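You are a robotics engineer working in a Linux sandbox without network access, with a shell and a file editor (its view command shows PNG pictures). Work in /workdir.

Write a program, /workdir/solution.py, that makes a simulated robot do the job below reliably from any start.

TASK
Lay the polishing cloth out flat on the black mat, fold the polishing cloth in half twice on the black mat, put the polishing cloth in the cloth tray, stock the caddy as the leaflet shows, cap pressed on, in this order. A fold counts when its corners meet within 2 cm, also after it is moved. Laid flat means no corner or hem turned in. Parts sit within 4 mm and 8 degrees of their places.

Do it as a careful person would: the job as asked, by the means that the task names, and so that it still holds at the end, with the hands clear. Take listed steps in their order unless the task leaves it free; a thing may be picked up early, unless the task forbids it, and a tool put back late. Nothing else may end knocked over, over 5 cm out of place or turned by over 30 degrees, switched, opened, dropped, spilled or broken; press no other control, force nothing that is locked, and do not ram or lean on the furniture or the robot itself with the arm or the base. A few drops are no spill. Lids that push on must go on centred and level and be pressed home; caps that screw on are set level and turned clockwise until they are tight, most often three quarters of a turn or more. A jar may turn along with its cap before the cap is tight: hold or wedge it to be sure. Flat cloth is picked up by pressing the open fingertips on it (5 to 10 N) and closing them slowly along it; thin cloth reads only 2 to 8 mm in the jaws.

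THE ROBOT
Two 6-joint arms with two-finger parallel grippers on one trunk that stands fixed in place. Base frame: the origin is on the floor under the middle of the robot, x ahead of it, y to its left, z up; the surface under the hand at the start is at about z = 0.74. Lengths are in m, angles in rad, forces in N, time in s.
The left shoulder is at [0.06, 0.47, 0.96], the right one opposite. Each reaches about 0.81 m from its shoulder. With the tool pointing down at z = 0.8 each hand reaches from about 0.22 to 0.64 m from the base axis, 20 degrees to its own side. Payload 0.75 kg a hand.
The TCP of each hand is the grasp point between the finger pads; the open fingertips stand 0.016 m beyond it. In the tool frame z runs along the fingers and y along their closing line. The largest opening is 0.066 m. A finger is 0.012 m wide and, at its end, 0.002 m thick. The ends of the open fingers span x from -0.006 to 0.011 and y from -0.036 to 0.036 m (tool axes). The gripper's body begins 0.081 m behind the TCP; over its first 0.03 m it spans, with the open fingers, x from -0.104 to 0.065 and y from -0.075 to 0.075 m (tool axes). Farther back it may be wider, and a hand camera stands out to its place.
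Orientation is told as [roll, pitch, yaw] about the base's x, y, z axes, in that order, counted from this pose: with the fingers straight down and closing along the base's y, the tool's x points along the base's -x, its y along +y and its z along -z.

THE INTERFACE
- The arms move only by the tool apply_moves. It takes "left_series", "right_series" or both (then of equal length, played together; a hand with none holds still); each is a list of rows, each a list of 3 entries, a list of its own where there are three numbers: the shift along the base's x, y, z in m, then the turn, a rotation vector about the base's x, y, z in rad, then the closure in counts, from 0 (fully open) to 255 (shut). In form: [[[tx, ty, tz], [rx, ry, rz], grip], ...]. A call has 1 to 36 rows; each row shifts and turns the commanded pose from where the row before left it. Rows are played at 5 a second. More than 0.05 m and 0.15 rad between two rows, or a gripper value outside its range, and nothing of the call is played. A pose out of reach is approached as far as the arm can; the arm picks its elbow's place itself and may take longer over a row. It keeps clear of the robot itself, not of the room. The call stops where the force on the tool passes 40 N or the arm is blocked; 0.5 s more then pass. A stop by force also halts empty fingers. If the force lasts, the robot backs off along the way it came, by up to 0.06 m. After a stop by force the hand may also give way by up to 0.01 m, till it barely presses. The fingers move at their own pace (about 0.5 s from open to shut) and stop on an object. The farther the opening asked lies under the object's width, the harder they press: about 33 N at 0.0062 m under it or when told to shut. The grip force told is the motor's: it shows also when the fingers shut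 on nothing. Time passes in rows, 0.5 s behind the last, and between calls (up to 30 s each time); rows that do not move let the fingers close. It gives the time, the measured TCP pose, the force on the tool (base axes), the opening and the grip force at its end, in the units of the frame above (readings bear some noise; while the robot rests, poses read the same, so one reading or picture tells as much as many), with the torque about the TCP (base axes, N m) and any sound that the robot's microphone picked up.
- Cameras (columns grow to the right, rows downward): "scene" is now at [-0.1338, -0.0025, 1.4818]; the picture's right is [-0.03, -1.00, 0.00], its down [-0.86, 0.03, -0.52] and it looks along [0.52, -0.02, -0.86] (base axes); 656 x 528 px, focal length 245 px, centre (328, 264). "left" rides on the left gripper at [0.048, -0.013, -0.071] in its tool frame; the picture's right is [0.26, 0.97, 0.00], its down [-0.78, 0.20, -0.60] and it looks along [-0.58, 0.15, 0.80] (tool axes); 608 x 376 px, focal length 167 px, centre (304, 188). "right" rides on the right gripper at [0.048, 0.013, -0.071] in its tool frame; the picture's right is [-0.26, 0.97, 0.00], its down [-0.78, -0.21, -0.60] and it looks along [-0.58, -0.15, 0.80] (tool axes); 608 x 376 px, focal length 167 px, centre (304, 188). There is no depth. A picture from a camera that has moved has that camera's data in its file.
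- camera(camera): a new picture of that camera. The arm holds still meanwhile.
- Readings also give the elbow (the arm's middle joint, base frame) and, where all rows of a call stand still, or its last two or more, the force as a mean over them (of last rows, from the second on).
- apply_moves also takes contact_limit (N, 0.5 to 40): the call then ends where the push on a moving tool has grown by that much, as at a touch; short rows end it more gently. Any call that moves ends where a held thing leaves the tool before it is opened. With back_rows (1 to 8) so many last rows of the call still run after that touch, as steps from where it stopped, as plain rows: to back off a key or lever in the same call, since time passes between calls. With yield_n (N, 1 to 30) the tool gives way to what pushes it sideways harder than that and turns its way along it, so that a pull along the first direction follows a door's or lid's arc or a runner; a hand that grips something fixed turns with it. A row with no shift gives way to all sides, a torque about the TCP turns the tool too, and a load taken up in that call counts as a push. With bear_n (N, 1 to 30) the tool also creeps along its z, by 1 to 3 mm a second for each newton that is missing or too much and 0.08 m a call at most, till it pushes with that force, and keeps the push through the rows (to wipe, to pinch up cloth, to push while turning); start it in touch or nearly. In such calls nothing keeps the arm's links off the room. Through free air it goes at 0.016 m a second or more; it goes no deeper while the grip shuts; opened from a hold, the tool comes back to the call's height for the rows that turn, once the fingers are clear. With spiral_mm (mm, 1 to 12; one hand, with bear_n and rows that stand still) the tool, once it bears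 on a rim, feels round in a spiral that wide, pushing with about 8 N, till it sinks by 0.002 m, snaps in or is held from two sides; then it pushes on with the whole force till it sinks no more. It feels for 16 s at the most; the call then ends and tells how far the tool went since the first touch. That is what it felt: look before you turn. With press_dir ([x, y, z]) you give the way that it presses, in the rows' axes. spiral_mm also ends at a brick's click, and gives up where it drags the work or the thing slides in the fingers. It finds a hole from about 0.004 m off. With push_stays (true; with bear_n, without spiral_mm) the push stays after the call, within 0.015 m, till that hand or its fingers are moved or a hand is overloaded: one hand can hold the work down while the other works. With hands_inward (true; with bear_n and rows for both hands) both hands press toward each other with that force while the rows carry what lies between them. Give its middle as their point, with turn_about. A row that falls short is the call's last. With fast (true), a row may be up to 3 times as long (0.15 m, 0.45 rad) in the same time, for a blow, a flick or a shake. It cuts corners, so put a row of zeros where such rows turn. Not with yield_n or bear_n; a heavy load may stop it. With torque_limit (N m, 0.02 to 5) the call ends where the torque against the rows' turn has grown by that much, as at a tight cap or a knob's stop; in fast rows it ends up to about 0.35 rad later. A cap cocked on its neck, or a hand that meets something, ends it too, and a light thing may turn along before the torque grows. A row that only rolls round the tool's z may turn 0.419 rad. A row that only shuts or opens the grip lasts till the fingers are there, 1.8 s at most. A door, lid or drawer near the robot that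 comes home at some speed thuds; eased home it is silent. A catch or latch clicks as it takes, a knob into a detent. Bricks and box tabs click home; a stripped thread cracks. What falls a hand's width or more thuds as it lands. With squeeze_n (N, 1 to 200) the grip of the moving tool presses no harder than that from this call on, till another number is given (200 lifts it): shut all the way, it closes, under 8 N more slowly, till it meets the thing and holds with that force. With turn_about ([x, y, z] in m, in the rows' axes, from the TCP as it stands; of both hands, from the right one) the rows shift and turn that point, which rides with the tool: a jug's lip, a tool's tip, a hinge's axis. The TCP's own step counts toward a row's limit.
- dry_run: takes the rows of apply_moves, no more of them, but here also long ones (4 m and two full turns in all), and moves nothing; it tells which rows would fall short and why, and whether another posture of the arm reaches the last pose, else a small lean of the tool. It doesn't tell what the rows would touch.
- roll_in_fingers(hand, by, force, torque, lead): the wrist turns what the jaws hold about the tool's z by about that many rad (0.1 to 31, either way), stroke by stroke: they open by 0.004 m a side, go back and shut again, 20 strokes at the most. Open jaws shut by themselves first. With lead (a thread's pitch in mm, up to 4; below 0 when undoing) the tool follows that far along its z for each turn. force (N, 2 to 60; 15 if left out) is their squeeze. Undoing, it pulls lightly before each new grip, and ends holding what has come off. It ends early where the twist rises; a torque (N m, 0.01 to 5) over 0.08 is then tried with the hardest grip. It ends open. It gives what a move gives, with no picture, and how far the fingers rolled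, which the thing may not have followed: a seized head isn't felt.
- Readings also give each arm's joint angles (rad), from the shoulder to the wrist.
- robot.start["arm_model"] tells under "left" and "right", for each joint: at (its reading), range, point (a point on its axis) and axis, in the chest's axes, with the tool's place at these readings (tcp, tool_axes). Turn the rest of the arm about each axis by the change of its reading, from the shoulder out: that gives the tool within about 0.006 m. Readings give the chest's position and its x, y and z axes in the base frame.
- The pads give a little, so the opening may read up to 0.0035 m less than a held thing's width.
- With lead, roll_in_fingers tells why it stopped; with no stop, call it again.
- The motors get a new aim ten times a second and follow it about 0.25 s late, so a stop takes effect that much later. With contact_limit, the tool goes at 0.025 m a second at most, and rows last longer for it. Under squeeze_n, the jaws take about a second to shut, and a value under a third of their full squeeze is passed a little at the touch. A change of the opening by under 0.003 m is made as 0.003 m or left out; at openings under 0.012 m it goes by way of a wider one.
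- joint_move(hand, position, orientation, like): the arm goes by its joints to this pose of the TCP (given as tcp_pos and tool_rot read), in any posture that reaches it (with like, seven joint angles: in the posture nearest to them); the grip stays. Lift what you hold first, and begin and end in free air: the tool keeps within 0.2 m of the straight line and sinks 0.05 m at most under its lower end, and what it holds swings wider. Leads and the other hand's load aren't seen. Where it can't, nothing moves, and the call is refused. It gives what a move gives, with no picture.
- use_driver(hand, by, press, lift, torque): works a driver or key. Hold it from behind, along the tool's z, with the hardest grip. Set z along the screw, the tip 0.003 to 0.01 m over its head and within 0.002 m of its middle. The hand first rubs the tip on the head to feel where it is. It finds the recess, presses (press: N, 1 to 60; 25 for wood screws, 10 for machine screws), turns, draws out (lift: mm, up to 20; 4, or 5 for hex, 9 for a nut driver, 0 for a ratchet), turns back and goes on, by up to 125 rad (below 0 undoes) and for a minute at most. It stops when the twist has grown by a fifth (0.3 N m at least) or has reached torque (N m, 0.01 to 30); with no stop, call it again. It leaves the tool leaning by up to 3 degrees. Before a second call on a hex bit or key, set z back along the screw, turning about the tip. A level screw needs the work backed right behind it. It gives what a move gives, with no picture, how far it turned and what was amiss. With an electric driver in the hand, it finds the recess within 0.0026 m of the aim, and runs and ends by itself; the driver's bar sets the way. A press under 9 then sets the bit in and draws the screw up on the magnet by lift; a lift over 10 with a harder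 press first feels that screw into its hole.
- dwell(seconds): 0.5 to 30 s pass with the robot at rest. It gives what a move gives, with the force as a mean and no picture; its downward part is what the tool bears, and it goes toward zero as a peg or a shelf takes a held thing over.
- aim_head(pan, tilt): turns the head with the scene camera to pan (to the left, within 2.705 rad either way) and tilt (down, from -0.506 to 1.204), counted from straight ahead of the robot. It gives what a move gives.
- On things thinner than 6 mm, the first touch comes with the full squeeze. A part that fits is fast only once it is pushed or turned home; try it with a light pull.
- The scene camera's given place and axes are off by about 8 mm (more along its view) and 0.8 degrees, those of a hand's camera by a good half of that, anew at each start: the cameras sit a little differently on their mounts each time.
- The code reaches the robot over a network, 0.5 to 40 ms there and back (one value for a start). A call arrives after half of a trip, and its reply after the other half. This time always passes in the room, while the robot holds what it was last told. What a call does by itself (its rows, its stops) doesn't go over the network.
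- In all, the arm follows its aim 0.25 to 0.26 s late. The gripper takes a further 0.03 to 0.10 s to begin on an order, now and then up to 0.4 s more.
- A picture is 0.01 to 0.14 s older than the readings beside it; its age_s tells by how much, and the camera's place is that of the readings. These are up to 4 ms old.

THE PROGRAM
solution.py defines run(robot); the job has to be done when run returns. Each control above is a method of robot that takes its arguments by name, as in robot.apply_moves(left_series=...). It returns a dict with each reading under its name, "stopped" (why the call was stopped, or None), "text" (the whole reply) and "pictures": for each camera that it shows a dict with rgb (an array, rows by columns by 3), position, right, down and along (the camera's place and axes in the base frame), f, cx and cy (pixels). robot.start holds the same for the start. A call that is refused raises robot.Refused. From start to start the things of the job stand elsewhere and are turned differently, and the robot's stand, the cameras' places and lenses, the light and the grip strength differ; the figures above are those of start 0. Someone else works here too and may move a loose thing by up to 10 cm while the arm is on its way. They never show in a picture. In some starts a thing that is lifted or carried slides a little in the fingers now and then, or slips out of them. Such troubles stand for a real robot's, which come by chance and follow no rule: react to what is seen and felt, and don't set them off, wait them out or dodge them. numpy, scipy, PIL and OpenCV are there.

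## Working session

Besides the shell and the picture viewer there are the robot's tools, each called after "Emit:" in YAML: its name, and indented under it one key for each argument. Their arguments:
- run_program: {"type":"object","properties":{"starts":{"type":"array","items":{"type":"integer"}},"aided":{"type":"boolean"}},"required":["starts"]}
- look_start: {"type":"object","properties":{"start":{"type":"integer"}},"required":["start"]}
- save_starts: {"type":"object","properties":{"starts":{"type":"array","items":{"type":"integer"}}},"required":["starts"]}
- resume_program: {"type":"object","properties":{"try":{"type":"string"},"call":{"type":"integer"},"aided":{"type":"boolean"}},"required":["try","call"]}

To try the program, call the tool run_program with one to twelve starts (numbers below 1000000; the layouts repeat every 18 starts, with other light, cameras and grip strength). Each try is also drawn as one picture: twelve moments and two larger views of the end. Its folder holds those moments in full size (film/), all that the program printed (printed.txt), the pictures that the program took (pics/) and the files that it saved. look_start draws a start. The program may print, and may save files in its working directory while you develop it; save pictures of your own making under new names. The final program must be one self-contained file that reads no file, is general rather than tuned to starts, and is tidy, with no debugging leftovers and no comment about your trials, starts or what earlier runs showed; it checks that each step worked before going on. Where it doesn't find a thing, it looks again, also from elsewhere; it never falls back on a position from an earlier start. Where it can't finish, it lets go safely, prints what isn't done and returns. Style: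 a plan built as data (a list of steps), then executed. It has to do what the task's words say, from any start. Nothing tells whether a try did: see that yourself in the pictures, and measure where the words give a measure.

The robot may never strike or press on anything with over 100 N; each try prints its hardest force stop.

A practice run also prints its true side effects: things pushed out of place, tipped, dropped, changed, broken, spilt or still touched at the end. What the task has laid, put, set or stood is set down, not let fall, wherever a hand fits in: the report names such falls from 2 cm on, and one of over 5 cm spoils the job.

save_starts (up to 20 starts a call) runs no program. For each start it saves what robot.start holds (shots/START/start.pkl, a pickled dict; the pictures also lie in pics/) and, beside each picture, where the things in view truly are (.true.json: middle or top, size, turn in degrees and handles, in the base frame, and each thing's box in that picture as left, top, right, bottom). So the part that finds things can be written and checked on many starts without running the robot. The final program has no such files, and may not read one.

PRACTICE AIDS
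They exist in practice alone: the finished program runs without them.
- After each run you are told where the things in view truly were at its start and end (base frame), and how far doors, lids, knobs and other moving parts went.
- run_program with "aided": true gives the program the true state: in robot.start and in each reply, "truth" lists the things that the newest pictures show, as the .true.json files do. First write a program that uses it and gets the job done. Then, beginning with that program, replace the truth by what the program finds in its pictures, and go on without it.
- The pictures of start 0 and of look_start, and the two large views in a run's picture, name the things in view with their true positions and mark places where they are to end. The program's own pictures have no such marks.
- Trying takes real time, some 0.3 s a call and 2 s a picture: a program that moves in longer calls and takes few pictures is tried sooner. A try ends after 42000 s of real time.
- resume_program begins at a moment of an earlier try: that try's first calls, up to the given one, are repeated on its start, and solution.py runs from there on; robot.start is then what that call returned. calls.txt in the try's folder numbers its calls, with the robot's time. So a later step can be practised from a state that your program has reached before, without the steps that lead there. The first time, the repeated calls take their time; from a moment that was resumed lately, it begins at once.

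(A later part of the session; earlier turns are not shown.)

Emit:
run_program:
  starts: [699,700,701,702,703,704,719,720,722,737,738,740]
  aided: true

```text
start 699: the program ran to its end; ended at 738 s after 505 calls; force stops 0; side effects: none; picture: runs/175_start699/film.png
truly, at the start (base frame, m): polishing cloth middle [0.346, 0.282, 0.74], its own corners [[0.213, 0.46, 0.741], [0.192, 0.161, 0.704], [0.47, 0.111, 0.744], [0.513, 0.411, 0.741]], 100% lying open; black mat top [0.455, -0.05, 0.742], turned -90.0 degrees; cloth tray top [0.393, -0.436, 0.744], turned -88.0 degrees; cleaning caddy middle [0.597, 0.25, 0.756], turned 102.0 degrees; dropper bottle middle [0.652, -0.333, 0.78], turned -154.0 degrees; dust blower middle [0.711, -0.5, 0.797], turned -66.0 degrees; swab tube middle [0.629, -0.405, 0.78], turned 26.0 degrees; dropper cap middle [0.553, -0.335, 0.75], turned 77.0 degrees; cloth tray middle [0.393, -0.436, 0.752], turned -88.0 degrees
truly, at the end (base frame, m): polishing cloth middle [0.401, -0.437, 0.749], its own corners [[0.338, -0.355, 0.751], [0.336, -0.359, 0.745], [0.339, -0.356, 0.747], [0.344, -0.356, 0.748]], 27% lying open; black mat top [0.455, -0.05, 0.742], turned -90.0 degrees; cloth tray top [0.393, -0.436, 0.744], turned -88.0 degrees; cleaning caddy middle [0.597, 0.25, 0.756], turned 102.0 degrees; dropper bottle middle [0.608, 0.197, 0.792], turned -122.0 degrees; dust blower middle [0.597, 0.254, 0.809], turned -6.0 degrees; swab tube middle [0.584, 0.307, 0.792], turned 22.0 degrees; dropper cap middle [0.608, 0.197, 0.826], turned 154.0 degrees; cloth tray middle [0.393, -0.436, 0.752], turned -88.0 degrees
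V0 | F2,0,-3,3 | flat4 | turn@129 6,6 | t-2/6 | dz-0.7 | s0.0 | seen 40 32 | flap 38 32 | f2@245 x 6 5 5 y -1 -4 -1 W8 | dz-1.6 | w7.9 | tray@282 x 3 8 2 y 3 3 4 W9 | nozzle 1 | END ttle[0, -1, 0]  cap[0, -1, 0] ower[1, 0, 0] tube[-1, 0, 0] | []

start 700: the program ran to its end; ended at 811 s after 536 calls; force stops 0; side effects: none; picture: runs/175_start700/film.png
truly, at the start (base frame, m): polishing cloth middle [0.349, 0.298, 0.741], its own corners [[0.213, 0.473, 0.741], [0.188, 0.173, 0.714], [0.477, 0.131, 0.744], [0.514, 0.428, 0.741]], 100% lying open; black mat top [0.455, -0.05, 0.742], turned -90.0 degrees; cloth tray top [0.378, -0.414, 0.744], turned -90.0 degrees; cleaning caddy middle [0.566, 0.367, 0.756], turned -122.0 degrees; dropper bottle middle [0.564, -0.343, 0.78], turned -120.0 degrees; dust blower middle [0.555, -0.435, 0.797], turned -102.0 degrees; swab tube middle [0.662, -0.397, 0.78], turned -64.0 degrees; cloth tray middle [0.378, -0.414, 0.752], turned -90.0 degrees
truly, at the end (base frame, m): polishing cloth middle [0.381, -0.411, 0.749], its own corners [[0.305, -0.338, 0.752], [0.315, -0.34, 0.745], [0.312, -0.337, 0.747], [0.31, -0.334, 0.749]], 26% lying open; black mat top [0.455, -0.05, 0.742], turned -90.0 degrees; cloth tray top [0.378, -0.414, 0.744], turned -90.0 degrees; cleaning caddy middle [0.563, 0.367, 0.756], turned -125.0 degrees; dropper bottle middle [0.593, 0.41, 0.792], turned -122.0 degrees; dust blower middle [0.561, 0.364, 0.809], turned -60.0 degrees; swab tube middle [0.529, 0.319, 0.792], turned -65.0 degrees; dropper cap middle [0.593, 0.41, 0.826], turned 126.0 degrees; cloth tray middle [0.378, -0.414, 0.752], turned -90.0 degrees
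   [call 353 stopped: stopped in row 10 (left hand): it sank and bears again, or is held from two sides; the commanded pose is now the measured one]
V0 | F0,1,-4,-3 | N0,-5,-2,-4 | F-4,-5,-2,-5 | flat6 | turn@158 6,7 | t-2/6 | dz-2.3 | s0.0 | seen 41 32 | flap 39 32 | f2@274 x 4 5 6 y 5 7 5 W10 | dz-1.1 | w4.3 | tray@312 x -3 -5 -10 y 3 6 2 W12 | SPIRAL [0, -1, -3] | SPIRAL [1, -1, -2] | nozzle 1 | END ttle[0, 0, 0]  cap[0, 0, 0] ower[1, 1, 0] tube[0, 0, 0] | []

start 701: the program ran to its end; ended at 867 s after 579 calls; force stops 0; side effects: none; picture: runs/175_start701/film.png
truly, at the start (base frame, m): polishing cloth middle [0.363, 0.294, 0.754], its own corners [[0.311, 0.366, 0.741], [0.277, 0.201, 0.745], [0.458, 0.208, 0.755], [0.456, 0.375, 0.741]], 37% lying open; black mat top [0.455, -0.05, 0.742], turned -90.0 degrees; cloth tray top [0.405, -0.427, 0.744], turned -105.0 degrees; cleaning caddy middle [0.559, 0.204, 0.757], turned 107.0 degrees; dropper bottle middle [0.753, -0.406, 0.78], turned -103.0 degrees; dust blower middle [0.599, -0.289, 0.797], turned 49.0 degrees; swab tube middle [0.665, -0.5, 0.78], turned 71.0 degrees; dropper cap middle [0.749, -0.347, 0.75], turned 21.0 degrees; cloth tray middle [0.405, -0.427, 0.752], turned -105.0 degrees
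truly, at the end (base frame, m): polishing cloth middle [0.402, -0.434, 0.75], its own corners [[0.357, -0.342, 0.751], [0.354, -0.348, 0.745], [0.356, -0.342, 0.748], [0.356, -0.342, 0.75]], 26% lying open; black mat top [0.455, -0.05, 0.742], turned -90.0 degrees; cloth tray top [0.405, -0.427, 0.744], turned -105.0 degrees; cleaning caddy middle [0.565, 0.21, 0.757], turned 107.0 degrees; dropper bottle middle [0.581, 0.16, 0.794], turned -91.0 degrees; dust blower middle [0.563, 0.215, 0.811], turned 94.0 degrees; swab tube middle [0.548, 0.266, 0.793], turned 87.0 degrees; dropper cap middle [0.581, 0.161, 0.828], turned 119.0 degrees; cloth tray middle [0.405, -0.427, 0.752], turned -105.0 degrees
Could not put the caddy back: a part slipped out of the fingers.
   [call 396 stopped: stopped in row 10 (left hand): it sank and bears again, or is held from two sides; the commanded pose is now the measured one]
V0 | N-12,-6,0,1 | F-1,-4,-2,2 | F-6,-1,-1,2 | flat6 | hover 0.83 [0, 0, 0] | turn@180 6,4 | t-2/8 | dz-2.0 | s0.0 | seen 43 35 | flap 41 35 | f2@291 x 6 7 11 y 1 3 -4 W13 | dz-0.6 | w9.4 | tray@325 x 2 2 3 y 6 6 6 W9 | hover 0.84 [0, 1, 0] | FAIL@346 | SPIRAL [3, -1, 0] | SPIRAL [2, -1, -1] | nozzle 1 | END ttle[1, 0, 2]  cap[1, 1, 2] ower[-1, 1, 2] tube[0, 0, 1] | []

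start 702: the program ran to its end; ended at 878 s after 614 calls; force stops 0; side effects: none; picture: runs/175_start702/film.png
truly, at the start (base frame, m): polishing cloth middle [0.363, 0.294, 0.754], its own corners [[0.311, 0.366, 0.741], [0.277, 0.201, 0.745], [0.458, 0.208, 0.755], [0.456, 0.375, 0.741]], 37% lying open; black mat top [0.455, -0.05, 0.742], turned -90.0 degrees; cloth tray top [0.365, -0.395, 0.744], turned -90.0 degrees; cleaning caddy middle [0.516, 0.227, 0.757], turned -81.0 degrees; dropper bottle middle [0.533, -0.288, 0.78], turned 96.0 degrees; dust blower middle [0.644, -0.338, 0.797], turned 45.0 degrees; swab tube middle [0.545, -0.378, 0.78], turned -37.0 degrees; dropper cap middle [0.367, -0.574, 0.75], turned 5.0 degrees; cloth tray middle [0.365, -0.395, 0.752], turned -90.0 degrees
truly, at the end (base frame, m): polishing cloth middle [0.368, -0.401, 0.75], its own corners [[0.302, -0.321, 0.751], [0.302, -0.334, 0.745], [0.3, -0.326, 0.747], [0.3, -0.32, 0.749]], 27% lying open; black mat top [0.455, -0.05, 0.742], turned -90.0 degrees; cloth tray top [0.365, -0.395, 0.744], turned -90.0 degrees; cleaning caddy middle [0.507, 0.223, 0.757], turned -93.0 degrees; dropper bottle middle [0.51, 0.276, 0.792], turned 91.0 degrees; dust blower middle [0.506, 0.22, 0.811], turned 48.0 degrees; swab tube middle [0.504, 0.165, 0.794], turned -42.0 degrees; dropper cap middle [0.51, 0.277, 0.826], turned -28.0 degrees; cloth tray middle [0.365, -0.395, 0.752], turned -90.0 degrees
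Could not put the caddy back: the caddy is not where it was.
Looking again for the dropper cap: a part slipped out of the fingers.
V0 | N-18,-7,-5,3 | F-4,-3,-6,6 | F-9,6,-7,2 | flat6 | hover 0.84 [1, 1, 0] | turn@177 7,7 | t3/10 | dz-1.9 | s0.0 | seen 41 34 | flap 39 34 | f2@294 x 7 10 17 y 4 6 -3 W18 | dz-1.3 | w3.2 | tray@333 x -2 -2 0 y 8 14 13 W15 | hover 0.18 [5, -11, 0] | FAIL@342 | hover 0.85 [1, 1, 0] | SPIRAL [1, -1, -2] | nozzle 1 | END ttle[0, 0, 0]  cap[0, 1, 0] ower[-1, 1, 2] tube[0, 1, 2] | []

start 703: the program ran to its end; ended at 748 s after 495 calls; force stops 0; side effects: none; picture: runs/175_start703/film.png
truly, at the start (base frame, m): polishing cloth middle [0.363, 0.262, 0.742], its own corners [[0.219, 0.43, 0.741], [0.197, 0.129, 0.738], [0.5, 0.102, 0.744], [0.522, 0.401, 0.741]], 100% lying open; black mat top [0.455, -0.05, 0.742], turned -90.0 degrees; cloth tray top [0.397, -0.404, 0.744], turned -90.0 degrees; cleaning caddy middle [0.551, 0.267, 0.756], turned -114.0 degrees; dropper bottle middle [0.555, -0.472, 0.78], turned 18.0 degrees; dust blower middle [0.697, -0.512, 0.797], turned 58.0 degrees; swab tube middle [0.541, -0.601, 0.78], turned 134.0 degrees; dropper cap middle [0.569, -0.357, 0.75], turned -67.0 degrees; cloth tray middle [0.397, -0.404, 0.752], turned -90.0 degrees
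truly, at the end (base frame, m): polishing cloth middle [0.402, -0.412, 0.749], its own corners [[0.333, -0.336, 0.75], [0.338, -0.341, 0.745], [0.337, -0.336, 0.747], [0.336, -0.331, 0.749]], 26% lying open; black mat top [0.455, -0.05, 0.742], turned -90.0 degrees; cloth tray top [0.397, -0.404, 0.744], turned -90.0 degrees; cleaning caddy middle [0.55, 0.268, 0.756], turned -113.0 degrees; dropper bottle middle [0.57, 0.317, 0.792], turned 22.0 degrees; dust blower middle [0.548, 0.264, 0.809], turned 104.0 degrees; swab tube middle [0.527, 0.215, 0.792], turned -161.0 degrees; dropper cap middle [0.57, 0.317, 0.826], turned -15.0 degrees; cloth tray middle [0.397, -0.404, 0.752], turned -90.0 degrees
V0 | F2,5,-2,2 | flat4 | turn@124 4,4 | t-1/8 | dz-1.7 | s0.1 | seen 41 37 | flap 39 38 | f2@231 x 4 10 6 y 3 4 2 W11 | dz-0.7 | w3.0 | tray@268 x -1 -2 -5 y 5 10 5 W11 | SPIRAL [0, -1, -3] | nozzle 1 | END ttle[-1, 0, 0]  cap[-1, 0, 0] ower[0, 0, 0] tube[0, 1, 0] | []

start 704: the program ran to its end; ended at 856 s after 580 calls; force stops 0; side effects: none; picture: runs/175_start704/film.png
truly, at the start (base frame, m): polishing cloth middle [0.363, 0.294, 0.754], its own corners [[0.311, 0.366, 0.741], [0.277, 0.201, 0.745], [0.458, 0.208, 0.755], [0.456, 0.375, 0.741]], 37% lying open; black mat top [0.455, -0.05, 0.742], turned -90.0 degrees; cloth tray top [0.396, -0.436, 0.744], turned -90.0 degrees; cleaning caddy middle [0.557, 0.181, 0.757], turned -103.0 degrees; dropper bottle middle [0.67, -0.318, 0.78], turned 177.0 degrees; dust blower middle [0.609, -0.573, 0.797], turned 76.0 degrees; swab tube middle [0.404, -0.581, 0.78], turned -71.0 degrees; dropper cap middle [0.636, -0.372, 0.75], turned -178.0 degrees; cloth tray middle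 [0.396, -0.436, 0.752], turned -90.0 degrees
truly, at the end (base frame, m): polishing cloth middle [0.402, -0.439, 0.749], its own corners [[0.335, -0.362, 0.751], [0.336, -0.367, 0.745], [0.336, -0.361, 0.748], [0.336, -0.358, 0.75]], 26% lying open; black mat top [0.455, -0.05, 0.742], turned -90.0 degrees; cloth tray top [0.396, -0.436, 0.744], turned -90.0 degrees; cleaning caddy middle [0.558, 0.183, 0.757], turned -103.0 degrees; dropper bottle middle [0.57, 0.236, 0.792], turned 178.0 degrees; dust blower middle [0.555, 0.18, 0.812], turned -133.0 degrees; swab tube middle [0.544, 0.127, 0.795], turned -41.0 degrees; dropper cap middle [0.57, 0.236, 0.826], turned 149.0 degrees; cloth tray middle [0.396, -0.436, 0.752], turned -90.0 degrees
   [call 513 stopped: stopped in row 10 (left hand): it sank and bears again, or is held from two sides; the commanded pose is now the measured one]
V0 | F-9,-2,-1,2 | F-2,-2,-5,7 | F-7,5,-6,6 | flat6 | hover 0.81 [1, 0, 0] | turn@174 5,6 | t-1/9 | dz-2.1 | s0.0 | seen 38 35 | flap 36 36 | f2@291 x 6 7 12 y 1 1 -6 W14 | dz-0.7 | w3.2 | tray@329 x 0 0 -1 y 6 9 5 W10 | hover 0.84 [1, 1, 0] | SPIRAL [2, 0, -2] | BT6@ower | BT6@tube | BT6@tube | nozzle 2 | END ttle[0, 2, 0]  cap[0, 2, 0] ower[-2, 1, 3] t6 tube[-1, 1, 3] | []

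start 719: the program ran to its end; ended at 916 s after 595 calls; force stops 0; side effects: none; picture: runs/175_start719/film.png
truly, at the start (base frame, m): polishing cloth middle [0.363, 0.294, 0.754], its own corners [[0.311, 0.366, 0.741], [0.277, 0.201, 0.745], [0.458, 0.208, 0.755], [0.456, 0.375, 0.741]], 37% lying open; black mat top [0.455, -0.05, 0.742], turned -90.0 degrees; cloth tray top [0.405, -0.427, 0.744], turned -105.0 degrees; cleaning caddy middle [0.559, 0.204, 0.757], turned 107.0 degrees; dropper bottle middle [0.753, -0.406, 0.78], turned -103.0 degrees; dust blower middle [0.599, -0.289, 0.797], turned 49.0 degrees; swab tube middle [0.665, -0.5, 0.78], turned 71.0 degrees; dropper cap middle [0.749, -0.347, 0.75], turned 21.0 degrees; cloth tray middle [0.405, -0.427, 0.752], turned -105.0 degrees
truly, at the end (base frame, m): polishing cloth middle [0.404, -0.437, 0.751], its own corners [[0.352, -0.348, 0.75], [0.353, -0.354, 0.745], [0.353, -0.348, 0.748], [0.354, -0.348, 0.75]], 26% lying open; black mat top [0.455, -0.05, 0.742], turned -90.0 degrees; cloth tray top [0.405, -0.427, 0.744], turned -105.0 degrees; cleaning caddy middle [0.559, 0.205, 0.757], turned 104.0 degrees; dropper bottle middle [0.573, 0.154, 0.794], turned -104.0 degrees; dust blower middle [0.556, 0.209, 0.812], turned 95.0 degrees; swab tube middle [0.545, 0.262, 0.793], turned 68.0 degrees; dropper cap middle [0.572, 0.154, 0.828], turned -72.0 degrees; cloth tray middle [0.405, -0.427, 0.752], turned -105.0 degrees
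V0 | F-5,-1,2,-2 | F-6,-1,-1,0 | flat5 | hover 0.84 [0, 1, 0] | turn@166 4,2 | t-3/2 | t-2/2 | t-3/5 | dz-1.1 | s0.0 | seen 38 35 | flap 36 36 | f2@311 x 3 5 4 y 3 6 4 W9 | dz-2.2 | w3.2 | tray@347 x 0 1 -1 y 6 6 6 W8 | hover 0.84 [0, 1, 0] | BT6@ower | BT6@tube | SPIRAL [1, -2, -3] | BT6@tube | nozzle 2 | END ttle[1, 0, 2]  cap[0, 0, 2] ower[-2, 0, 3] t6 tube[0, 0, 1] | []

start 720: the program ran to its end; ended at 786 s after 563 calls; force stops 0; side effects: none; picture: runs/175_start720/film.png
truly, at the start (base frame, m): polishing cloth middle [0.363, 0.294, 0.754], its own corners [[0.311, 0.366, 0.741], [0.277, 0.201, 0.745], [0.458, 0.208, 0.755], [0.456, 0.375, 0.741]], 37% lying open; black mat top [0.455, -0.05, 0.742], turned -90.0 degrees; cloth tray top [0.365, -0.395, 0.744], turned -90.0 degrees; cleaning caddy middle [0.516, 0.227, 0.757], turned -81.0 degrees; dropper bottle middle [0.533, -0.288, 0.78], turned 96.0 degrees; dust blower middle [0.644, -0.338, 0.797], turned 45.0 degrees; swab tube middle [0.545, -0.378, 0.78], turned -37.0 degrees; dropper cap middle [0.367, -0.574, 0.75], turned 5.0 degrees; cloth tray middle [0.365, -0.395, 0.752], turned -90.0 degrees
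truly, at the end (base frame, m): polishing cloth middle [0.375, -0.39, 0.75], its own corners [[0.306, -0.311, 0.75], [0.306, -0.316, 0.745], [0.306, -0.313, 0.748], [0.316, -0.312, 0.749]], 27% lying open; black mat top [0.455, -0.05, 0.742], turned -90.0 degrees; cloth tray top [0.365, -0.395, 0.744], turned -90.0 degrees; cleaning caddy middle [0.515, 0.228, 0.757], turned -80.0 degrees; dropper bottle middle [0.507, 0.281, 0.792], turned 96.0 degrees; dust blower middle [0.516, 0.226, 0.811], turned 62.0 degrees; swab tube middle [0.525, 0.171, 0.794], turned -38.0 degrees; dropper cap middle [0.507, 0.282, 0.826], turned 180.0 degrees; cloth tray middle [0.365, -0.395, 0.752], turned -90.0 degrees
V0 | N-12,1,1,-1 | F1,-1,-4,3 | flat5 | hover 0.85 [0, 1, 0] | turn@164 7,3 | t-1/10 | dz-1.5 | s0.0 | seen 46 40 | flap 44 41 | f2@280 x 5 12 17 y 2 -3 0 W17 | dz-0.7 | w9.7 | tray@316 x 0 10 0 y 3 4 5 W11 | hover 0.85 [0, 1, 0] | nozzle 2 | END ttle[1, 1, 0]  cap[1, 2, 0] ower[0, 2, 2] tube[0, 1, 2] | []

start 722: the program ran to its end; ended at 869 s after 579 calls; force stops 0; side effects: none; picture: runs/175_start722/film.png
truly, at the start (base frame, m): polishing cloth middle [0.363, 0.294, 0.754], its own corners [[0.311, 0.366, 0.741], [0.277, 0.201, 0.745], [0.458, 0.208, 0.755], [0.456, 0.375, 0.741]], 37% lying open; black mat top [0.455, -0.05, 0.742], turned -90.0 degrees; cloth tray top [0.396, -0.436, 0.744], turned -90.0 degrees; cleaning caddy middle [0.557, 0.181, 0.757], turned -103.0 degrees; dropper bottle middle [0.67, -0.318, 0.78], turned 177.0 degrees; dust blower middle [0.609, -0.573, 0.797], turned 76.0 degrees; swab tube middle [0.404, -0.581, 0.78], turned -71.0 degrees; dropper cap middle [0.636, -0.372, 0.75], turned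 -178.0 degrees; cloth tray middle [0.396, -0.436, 0.752], turned -90.0 degrees
truly, at the end (base frame, m): polishing cloth middle [0.398, -0.427, 0.75], its own corners [[0.324, -0.361, 0.751], [0.326, -0.359, 0.745], [0.325, -0.356, 0.751], [0.322, -0.362, 0.75]], 27% lying open; black mat top [0.455, -0.05, 0.742], turned -90.0 degrees; cloth tray top [0.396, -0.436, 0.744], turned -90.0 degrees; cleaning caddy middle [0.558, 0.181, 0.757], turned -105.0 degrees; dropper bottle middle [0.573, 0.232, 0.792], turned 176.0 degrees; dust blower middle [0.558, 0.178, 0.811], turned -133.0 degrees; swab tube middle [0.543, 0.126, 0.795], turned -37.0 degrees; dropper cap middle [0.573, 0.233, 0.826], turned 150.0 degrees; cloth tray middle [0.396, -0.436, 0.752], turned -90.0 degrees
V0 | N-10,6,-17,1 | F-9,-3,-5,-1 | F0,-2,-5,-1 | flat6 | hover 0.80 [1, 0, 0] | turn@184 8,4 | t3/9 | dz-2.2 | s0.0 | seen 39 34 | flap 37 34 | f2@292 x 5 -2 4 y 2 4 -4 W10 | dz-2.1 | w10.1 | tray@329 x -1 -4 -2 y 3 -3 -2 W7 | hover 0.81 [0, 1, 0] | nozzle 2 | END ttle[1, 0, 0]  cap[1, 1, 0] ower[1, 1, 2] tube[0, 2, 3] | []

start 737: the program ran to its end; ended at 970 s after 605 calls; force stops 0; side effects: none; picture: runs/175_start737/film.png
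truly, at the start (base frame, m): polishing cloth middle [0.363, 0.294, 0.754], its own corners [[0.311, 0.366, 0.741], [0.277, 0.201, 0.745], [0.458, 0.208, 0.755], [0.456, 0.375, 0.741]], 37% lying open; black mat top [0.455, -0.05, 0.742], turned -90.0 degrees; cloth tray top [0.405, -0.427, 0.744], turned -105.0 degrees; cleaning caddy middle [0.559, 0.204, 0.757], turned 107.0 degrees; dropper bottle middle [0.753, -0.406, 0.78], turned -103.0 degrees; dust blower middle [0.599, -0.289, 0.797], turned 49.0 degrees; swab tube middle [0.665, -0.5, 0.78], turned 71.0 degrees; dropper cap middle [0.749, -0.347, 0.75], turned 21.0 degrees; cloth tray middle [0.405, -0.427, 0.752], turned -105.0 degrees
truly, at the end (base frame, m): polishing cloth middle [0.405, -0.428, 0.75], its own corners [[0.349, -0.336, 0.751], [0.361, -0.342, 0.745], [0.362, -0.335, 0.749], [0.359, -0.339, 0.75]], 27% lying open; black mat top [0.455, -0.05, 0.742], turned -90.0 degrees; cloth tray top [0.405, -0.427, 0.744], turned -105.0 degrees; cleaning caddy middle [0.558, 0.207, 0.757], turned 104.0 degrees; dropper bottle middle [0.57, 0.156, 0.794], turned -105.0 degrees; dust blower middle [0.556, 0.21, 0.811], turned 81.0 degrees; swab tube middle [0.543, 0.264, 0.793], turned 96.0 degrees; dropper cap middle [0.57, 0.157, 0.828], turned 118.0 degrees; cloth tray middle [0.405, -0.427, 0.752], turned -105.0 degrees
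Looking again for the swab tube: the swab tube does not go into its well.
V0 | N-14,-2,-4,4 | F0,-4,-3,3 | F-8,6,-2,4 | flat6 | hover 0.82 [0, 1, 0] | turn@175 5,4 | t-1/8 | dz-1.1 | s0.0 | seen 45 38 | flap 43 39 | f2@287 x 6 8 16 y 2 3 7 W18 | dz-1.8 | w10.7 | tray@325 x 1 -2 -12 y 7 3 6 W15 | hover 0.82 [0, 1, 0] | SPIRAL [2, -1, -3] | SPIRAL [2, -3, -1] | SPIRAL [0, -1, -3] | nozzle 1 | END ttle[-1, 0, 2]  cap[-1, 1, 2] ower[-1, -1, 2] tube[-1, 0, 1] | []

start 738: the program ran to its end; ended at 841 s after 595 calls; force stops 0; side effects: none; picture: runs/175_start738/film.png
truly, at the start (base frame, m): polishing cloth middle [0.363, 0.294, 0.754], its own corners [[0.311, 0.366, 0.741], [0.277, 0.201, 0.745], [0.458, 0.208, 0.755], [0.456, 0.375, 0.741]], 37% lying open; black mat top [0.455, -0.05, 0.742], turned -90.0 degrees; cloth tray top [0.365, -0.395, 0.744], turned -90.0 degrees; cleaning caddy middle [0.516, 0.227, 0.757], turned -81.0 degrees; dropper bottle middle [0.533, -0.288, 0.78], turned 96.0 degrees; dust blower middle [0.644, -0.338, 0.797], turned 45.0 degrees; swab tube middle [0.545, -0.378, 0.78], turned -37.0 degrees; dropper cap middle [0.367, -0.574, 0.75], turned 5.0 degrees; cloth tray middle [0.365, -0.395, 0.752], turned -90.0 degrees
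truly, at the end (base frame, m): polishing cloth middle [0.367, -0.391, 0.75], its own corners [[0.298, -0.317, 0.751], [0.301, -0.317, 0.745], [0.296, -0.315, 0.75], [0.301, -0.316, 0.75]], 27% lying open; black mat top [0.455, -0.05, 0.742], turned -90.0 degrees; cloth tray top [0.365, -0.395, 0.744], turned -90.0 degrees; cleaning caddy middle [0.517, 0.227, 0.757], turned -75.0 degrees; dropper bottle middle [0.503, 0.278, 0.792], turned 94.0 degrees; dust blower middle [0.518, 0.224, 0.811], turned 60.0 degrees; swab tube middle [0.532, 0.171, 0.794], turned -38.0 degrees; dropper cap middle [0.503, 0.278, 0.826], turned 180.0 degrees; cloth tray middle [0.365, -0.395, 0.752], turned -90.0 degrees
Could not put the caddy back: the caddy is not where it was.
V0 | N-17,-1,-3,0 | F-1,-4,-5,3 | F-4,-1,-3,5 | flat5 | hover 0.83 [0, 1, 0] | turn@179 3,8 | t-5/6 | dz-1.5 | s0.0 | seen 46 37 | flap 44 38 | f2@296 x 0 4 7 y 7 5 5 W10 | dz-1.1 | w11.2 | tray@332 x -5 0 -3 y 2 1 0 W7 | hover 0.16 [25, -17, 0] | FAIL@341 | hover 0.83 [0, 1, 0] | nozzle 3 | END ttle[0, 0, 0]  cap[0, 0, 0] ower[0, 1, 2] tube[0, 1, 2] | []

start 740: the program ran to its end; ended at 922 s after 601 calls; force stops 0; side effects: none; picture: runs/175_start740/film.png
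truly, at the start (base frame, m): polishing cloth middle [0.363, 0.294, 0.754], its own corners [[0.311, 0.366, 0.741], [0.277, 0.201, 0.745], [0.458, 0.208, 0.755], [0.456, 0.375, 0.741]], 37% lying open; black mat top [0.455, -0.05, 0.742], turned -90.0 degrees; cloth tray top [0.396, -0.436, 0.744], turned -90.0 degrees; cleaning caddy middle [0.557, 0.181, 0.757], turned -103.0 degrees; dropper bottle middle [0.67, -0.318, 0.78], turned 177.0 degrees; dust blower middle [0.609, -0.573, 0.797], turned 76.0 degrees; swab tube middle [0.404, -0.581, 0.78], turned -71.0 degrees; dropper cap middle [0.636, -0.372, 0.75], turned -178.0 degrees; cloth tray middle [0.396, -0.436, 0.752], turned -90.0 degrees
truly, at the end (base frame, m): polishing cloth middle [0.398, -0.426, 0.75], its own corners [[0.332, -0.353, 0.751], [0.332, -0.35, 0.745], [0.332, -0.343, 0.75], [0.333, -0.349, 0.751]], 27% lying open; black mat top [0.455, -0.05, 0.742], turned -90.0 degrees; cloth tray top [0.396, -0.436, 0.744], turned -90.0 degrees; cleaning caddy middle [0.559, 0.18, 0.757], turned -103.0 degrees; dropper bottle middle [0.571, 0.231, 0.792], turned 177.0 degrees; dust blower middle [0.559, 0.176, 0.811], turned -134.0 degrees; swab tube middle [0.546, 0.124, 0.795], turned -40.0 degrees; dropper cap middle [0.572, 0.232, 0.826], turned 150.0 degrees; cloth tray middle [0.396, -0.436, 0.752], turned -90.0 degrees
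   [call 405 stopped: stopped in row 10 (left hand): it sank and bears again, or is held from two sides; the commanded pose is now the measured one]
V0 | N-11,-3,-10,-1 | F-2,-7,-9,2 | F-7,5,-8,2 | flat6 | hover 0.82 [0, 1, 0] | turn@178 6,5 | t-4/8 | dz-2.6 | s0.0 | seen 39 35 | flap 37 35 | f2@297 x 6 7 12 y 2 4 -4 W14 | dz-1.8 | w8.4 | tray@335 x 0 1 0 y 7 1 -3 W10 | hover 0.84 [0, 1, 0] | SPIRAL [1, -1, -3] | nozzle 2 | END ttle[0, 0, 0]  cap[1, 1, 0] ower[1, 0, 2] tube[0, 1, 3] | []
```

```bash
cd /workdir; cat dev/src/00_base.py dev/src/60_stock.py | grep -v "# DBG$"
```

```text
"""Fold the polishing cloth, put it in its tray and stock the cleaning caddy."""
import itertools
from contextlib import suppress
from dataclasses import dataclass
from functools import partial
from operator import itemgetter
from typing import Callable

import cv2
import numpy as np
from scipy import ndimage
from scipy.optimize import least_squares
from scipy.spatial.transform import Rotation

TABLE = 0.74
MAT_TOP = TABLE + 0.002
MAT_SIDE = 0.42
UP = np.array([0.0, 0.0, 1.0])
HANDS = ("left", "right")
first_item = itemgetter(0)


class Failed(Exception):
    """A step that did not work."""


# ---------------------------------------------------------------- geometry

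def rot_z(a):
    c, s = np.cos(a), np.sin(a)
    return np.array([[c, -s, 0.0], [s, c, 0.0], [0.0, 0.0, 1.0]])


def rot_y(a):
    c, s = np.cos(a), np.sin(a)
    return np.array([[c, 0.0, s], [0.0, 1.0, 0.0], [-s, 0.0, c]])


def turn(vector):
    return cv2.Rodrigues(np.asarray(vector, float))[0]


def turn_vector(matrix):
    return Rotation.from_matrix(matrix).as_rotvec()


def unit(v):
    v = np.asarray(v, float)
    return v / max(np.linalg.norm(v), 1e-12)


def wrap(a):
    return (a + np.pi) % (2 * np.pi) - np.pi


def bearing(v):
    return np.arctan2(v[1], v[0])


def heading(a):
    return np.array([np.cos(a), np.sin(a), 0.0])


def quarters(yaw):
    """The four ways of a square turned by `yaw`: back, right, ahead, left."""
    return np.array([heading(yaw + k * np.pi / 2) for k in (2, 3, 0, 1)])


def at_height(p, z):
    return np.array([p[0], p[1], z])


def apart(a, b):
    """Level distance of two places."""
    return float(np.hypot(a[0] - b[0], a[1] - b[1]))


FINGERS_DOWN = np.diag([-1.0, 1.0, -1.0])


def tool_axes(yaw, lean=0.0):
    """Fingers closing level, across the way `yaw`, and leaning that way by `lean`."""
    return rot_z(yaw) @ rot_y(-lean) @ FINGERS_DOWN


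# ---------------------------------------------------------------- stocking the caddy

# Where the hands look for a thing that the head does not see.
LOOKOUTS = (("right", 0.58, -0.42), ("right", 0.42, -0.52), ("right", 0.42, -0.12), ("left", 0.48, 0.08),
            ("left", 0.52, 0.33), ("right", 0.72, -0.42))
CAP_FORCES = 12.0, 21.0, 30.0


def floor_at(job, point):
    tray, yaw = job.tray
    if np.abs((point - tray) @ rot_z(yaw))[:2].max() < TRAY_SIDE / 2 - 0.005:
        return TRAY_FLOOR
    return MAT_TOP if job.room.mat_margin(point) > 0 else TABLE


def spot_part(job, view, kind, near=None):
    """A loose part in a picture: anywhere on the table, or else near a place."""
    room = job.room

    def allowed(point):
        if near is not None:
            return apart(point, near) < 0.03
        return (room.near < point[0] < room.far and room.right < point[1] < room.left
                and box_gaps(point[None], *job.leaflet)[0] > 0
                and all(apart(point, job.caddy.seat(done).foot) > 0.03 for done in job.stocked))

    return find_part(view, kind, lambda point: floor_at(job, point), allowed)


def look_at(job, arm, point, yaw, height=CLEAR_HEIGHT):
    """A picture of a point, taken between the open fingers with their tips at this height."""
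    arm.grip = 0
    for lean in np.arange(0.0, 0.9, 0.1):
        axes = turn(lean * np.cross(heading(arm.outward(point)), UP)) @ tool_axes(yaw)
        ray = axes @ [-0.25, 0.0, 1.0]
        camera = point + ray * (height + (axes @ (arm.mount[0] - FINGERTIP))[2] - point[2]) / ray[2]
        pose = camera - axes @ arm.mount[0], axes
        if arm.strain(pose) < 1.2:
            return job.look_from(arm, pose)
    raise Failed(f"a place is out of the {arm.name} arm's reach")


def take_stock(job):
    """Finds the tray, the leaflet, the loose parts and roughly the caddy in the head's picture."""
    view = job.overview()
    job.find_tray(view)
    job.leaflet = find_leaflet(view, job.room)
    loose = {kind: spot_part(job, view, kind) for kind in KINDS if kind not in job.stocked}
    job.parts = {kind: part for kind, part in loose.items() if part}
    return rough_caddy(view, job.room)


def lookout_views(job, hands=HANDS):
    """Pictures of the table from the hands, taken one by one as they are asked for."""
    for hand, x, y in LOOKOUTS:
        if hand in hands:
            arm, point = job.rig.arms[hand], np.array([x, y, TABLE])
            yield look_at(job, arm, point, arm.outward(point), TABLE + 0.2)


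def measure_caddy(job, rough, kind):
    """Measures the caddy with the left hand's camera, a part's well best, and gives the picture."""
    arm = job.rig.left
    elsewhere = (rough_caddy(view, job.room) for view in lookout_views(job, ["left"]))
    for guess in filter(None, itertools.chain([rough, job.caddy], elsewhere)):
        outward = arm.outward(guess.middle)
        for spin in (0.0, 0.6, -0.6):
            yaw = outward + wrap(2 * (guess.yaw + np.pi / 2 - outward)) / 2 + spin
            view = look_at(job, arm, guess.middle + WELL_RIM * UP, yaw)
            caddy, score = fit_caddy(view, guess, job.stocked, BOTTLE if kind is CAP else kind)
            if score > 0.45:
                job.caddy = caddy
                job.parts.update({done: caddy.seat(done) for done in job.stocked})
                return view
    raise Failed("the caddy is not in view")


def is_seated(job, kind):
    view = measure_caddy(job, take_stock(job), kind)
    seat = job.caddy.seat(kind)
    seen = find_part(view, kind, lambda _: seat.foot[2], lambda point: apart(point, seat.foot) < 0.02, False)
    return seen is not None and apart(seen.foot, seat.foot) < 0.0045


def search(job, kind):
    for view in lookout_views(job):
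        if part := spot_part(job, view, kind):
            return part
    raise Failed(f"the {kind.name} is not in view")


def reversed_part(part):
    return Part(part.kind, part.at(part.kind.height), -part.axis)


def find_open_end(job, cap):
    """Looks at a lying cap from both ends, and gives it with its foot at the open one."""
    arm, evidence = job.rig.left, 0.0
    for way in (-1, 1):
        yaw = arm.outward(cap.foot)
        axes = tool_axes(yaw + 0.75 * wrap(bearing(-way * cap.axis) - yaw))
        middle = cap.at(CAP.height / 2)
        view = job.look_from(arm, arm.within_reach(at_height(middle + 0.05 * way * cap.axis, TABLE + 0.045), axes))
        seen = spot_part(job, view, CAP, middle)
        if seen is None or seen.upright:
            raise Failed("the cap is not where it was")
        cap = seen if seen.axis @ cap.axis > 0 else reversed_part(seen)
        evidence += hollowness(view, cap)
    if abs(evidence) < 0.12:
        raise Failed("the cap's open end is not in view")
    return cap if evidence > 0 else reversed_part(cap)


def pick(job, move):
    """Looks at the part from just above, grips it, and gives its place in the tool's frame;
    None where it needs a new plan."""
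    rig, arm, part = job.rig, move.arm, move.part
    kind, grip = part.kind, part.at(part.kind.grip_height)
    top = part.at(kind.height)[2] if part.upright else grip[2] + kind.radius
    arm.grip = closure(opening_for(kind))
    view = job.look_from(arm, raised(move.pick, min(top, grip[2] + 0.04) + 0.03))
    seen = spot_part(job, view, kind, grip)
    if seen is None:
        raise Failed(f"the {kind.name} is not where it was")
    job.parts[kind] = seen = reversed_part(seen) if kind is CAP and seen.axis @ part.axis < -0.5 else seen
    if apart(seen.at(kind.grip_height), grip) > 0.008 or seen.axis @ part.axis < np.cos(0.2):
        return None
    axes = turn(np.cross(part.axis, seen.axis)) @ move.pick[1]
    pose = seen.at(kind.grip_height) - axes @ GRIP_POINT, axes
    if rig.follow({arm: [(pose[0] + 0.015 * UP, axes), pose]}, 0.012):
        raise Failed("a hand struck something")
    rig.settle({arm: pose}, 0.001, 3)
    rig.stand({arm: [255] * 8}, squeeze_n=kind.squeeze)
    place, axes = arm.pose
    axis = seen.axis @ axes
    by_ends = abs(axis[1]) > 0.7
    if not 0.7 < arm.width / (kind.height if by_ends else 2 * kind.radius) < 1.15:
        let_go(rig, arm)
        raise Failed(f"the {kind.name} is not in the fingers")
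    axis = unit(axis * ([0, 1, 0] if by_ends else [1, 0, 1]))
    return Part(kind, (seen.at(kind.grip_height) - place) @ axes * [1, 0, 1] - kind.grip_height * axis, axis)


def pose_for(held, goal, axes):
    """The tool's pose near `axes` that puts the held part at the goal."""
    if goal.upright:
        axes = turn(np.cross(axes @ held.axis, UP)) @ axes
    height = 0.0 if goal.upright else held.kind.grip_height
    return goal.at(height) - axes @ held.at(height), axes


class Slipped(Failed):
    """A part has left the fingers."""


def haul(rig, arm, poses, pace):
    """Moves a gripped part through the poses."""
    width = arm.width
    stopped = rig.follow({arm: poses}, pace)
    if arm.width < 0.6 * width or "left the tool" in (stopped or ""):
        raise Slipped("a part slipped out of the fingers")
    if stopped:
        raise Failed("a hand struck something")


def let_go(rig, arm):
    rig.stand({arm: [closure(min(OPENING, arm.width + 0.012))] * 3})
    rig.follow({arm: [(arm.place + 0.03 * UP, arm.pose[1])]}, 0.015)


def set_down(job, arm, held, pose):
    haul(job.rig, arm, [(pose[0] + 0.008 * UP, pose[1])], 0.015)
    haul(job.rig, arm, [(pose[0] - 0.001 * UP, pose[1])], 0.004)


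def hover(rig, arm, pose, height):
    above = pose[0] + height * UP, pose[1]
    haul(rig, arm, [above], 0.012)
    rig.settle({arm: above}, 0.0005, 4)


def insert(job, arm, held, pose):
    """Lowers a part into its well, feeling round for it where the rim is in the way."""
    rig, depth = job.rig, entry_depth(held.kind)
    hover(rig, arm, pose, depth + 0.004)
    haul(rig, arm, [(pose[0] + (depth - 0.009) * UP, pose[1])], 0.004)
    if (arm.place - pose[0])[2] > depth - 0.003:
        rig.stand({arm: [arm.grip] * 10}, bear_n=4, spiral_mm=5, press_dir=[0, 0, -1])
    haul(rig, arm, [(at_height(arm.place, pose[0][2] - 0.001), pose[1])], 0.006)
    if (arm.place - pose[0])[2] > depth / 2:
        raise Failed(f"the {held.kind.name} does not go into its well")


def press_home(rig, arm, offset, snaps):
    """Presses harder and harder; tells whether more than so many snaps have been heard."""
    for force in CAP_FORCES:
        rig.press([arm], force, offset)
        if rig.snaps > snaps:
            break
    rig.ease([arm])
    return rig.snaps > snaps


def put_cap_on(job, arm, held, pose):
    rig, snaps = job.rig, job.rig.snaps
    hover(rig, arm, pose, entry_depth(CAP) + 0.004)
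    haul(rig, arm, [(pose[0] - 0.002 * UP, pose[1])], 0.005)
    if (arm.place - pose[0])[2] > 0.011 and rig.snaps == snaps:
        raise Failed("the cap does not go over the nozzle")
    job.cap_pressed = press_home(rig, arm, GRIP_POINT, snaps)


def press_loose_cap(job):
    """Presses a cap that sits loose on the bottle with the shut fingertips."""
    arm, top = job.rig.left, job.caddy.seat(CAP).at(CAP.height)
    arm.grip = 255
    pose = arm.within_reach(top + 0.006 * UP, tool_axes(arm.outward(top)))
    job.approach(arm, pose)
    job.rig.settle({arm: pose})
    press_home(job.rig, arm, FINGERTIP, job.rig.snaps)
    job.cap_pressed = True


def bring(job, move, finish):
    """Carries a part along its planned way, and back where it cannot be left at the end. Tells whether it moved."""
    rig, arm = job.rig, move.arm
    held = pick(job, move)
    if held is None:
        return False
    level = move.route[0][0][2]
    try:
        haul(rig, arm, [(at_height(arm.place, level), arm.pose[1])], 0.015)
        haul(rig, arm, move.route[1:], 0.025)
        finish(job, arm, held, pose_for(held, move.goal, move.place[1]))
    except Slipped:
        raise
    except Failed:
        rig.ease([arm])
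        haul(rig, arm, [(at_height(arm.place, level), arm.pose[1])], 0.015)
        nearest = int(np.argmin([apart(place, arm.place) for place, _ in move.route]))
        haul(rig, arm, move.route[nearest::-1], 0.025)
        set_down(job, arm, held, pose_for(held, move.part, move.pick[1]))
        raise
    finally:
        let_go(rig, arm)
    job.parts[held.kind] = move.goal
    return True


def next_move(job, kind):
    """The way into the caddy where the left hand can take it, or else to the mat between the arms."""
    rig, part = job.rig, job.parts[kind]
    if kind is CAP and not part.upright and any(apart(part.foot, goal.foot) < 0.04 and abs(part.axis @ goal.axis) > 0.9
                                                for goal in relay_goals(job, kind, True)):
        job.parts[kind] = part = find_open_end(job, part)
        if move := plan_move(job, rig.left, part, [job.caddy.seat(kind)], entry_depth(kind)):
            return move, put_cap_on
    if kind is not CAP and part.upright:
        if move := plan_move(job, rig.left, part, [job.caddy.seat(kind)], entry_depth(kind)):
            return move, insert
    arms = sorted(rig.arms.values(), key=lambda arm: apart(arm.shoulder, part.foot))
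    for lying, arm in itertools.product((True,) if kind is CAP else (False, True), arms):
        if move := plan_move(job, arm, part, relay_goals(job, kind, lying)):
            return move, set_down
    raise Failed(f"no hand can take the {kind.name} where it is")


def stock(job, kind):
    """Puts one part in its place, and looks that it sits there."""
    for attempt in range(8):
        try:
            if is_seated(job, kind):
                if kind is not CAP or job.cap_pressed:
                    job.stocked.append(kind)
                    return
                press_loose_cap(job)
                continue
            if kind not in job.parts or attempt % 3 == 2:
                job.parts[kind] = search(job, kind)
            for _ in range(5):
                move, finish = next_move(job, kind)
                if bring(job, move, finish) and finish is not set_down:
                    break
        except Failed as trouble:
            print(f"Looking again for the {kind.name}: {trouble}.")
    raise Failed(f"the {kind.name} is not in its place")


def right_blower(job):
    """The rubber bulb may cling to its well at a slant; lifted a little and let go, it stands up."""
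    rig, arm = job.rig, job.rig.left
    for _ in range(4):
        view = measure_caddy(job, None, BLOWER)
        seat = job.caddy.seat(BLOWER)
        if nozzle_offset(view, seat) < 0.004:
            return
        grips = sum(grips_on(arm, seat, Clutter(job, BLOWER), OPENING).values(), [])
        if not grips:
            break
        _, pose = min(grips, key=first_item)
        job.approach(arm, pose)
        rig.settle({arm: pose})
        rig.stand({arm: [255] * 8}, squeeze_n=BLOWER.squeeze)
        hover(rig, arm, pose, 0.002)
        let_go(rig, arm)
    raise Failed("the dust blower leans in its well")
```

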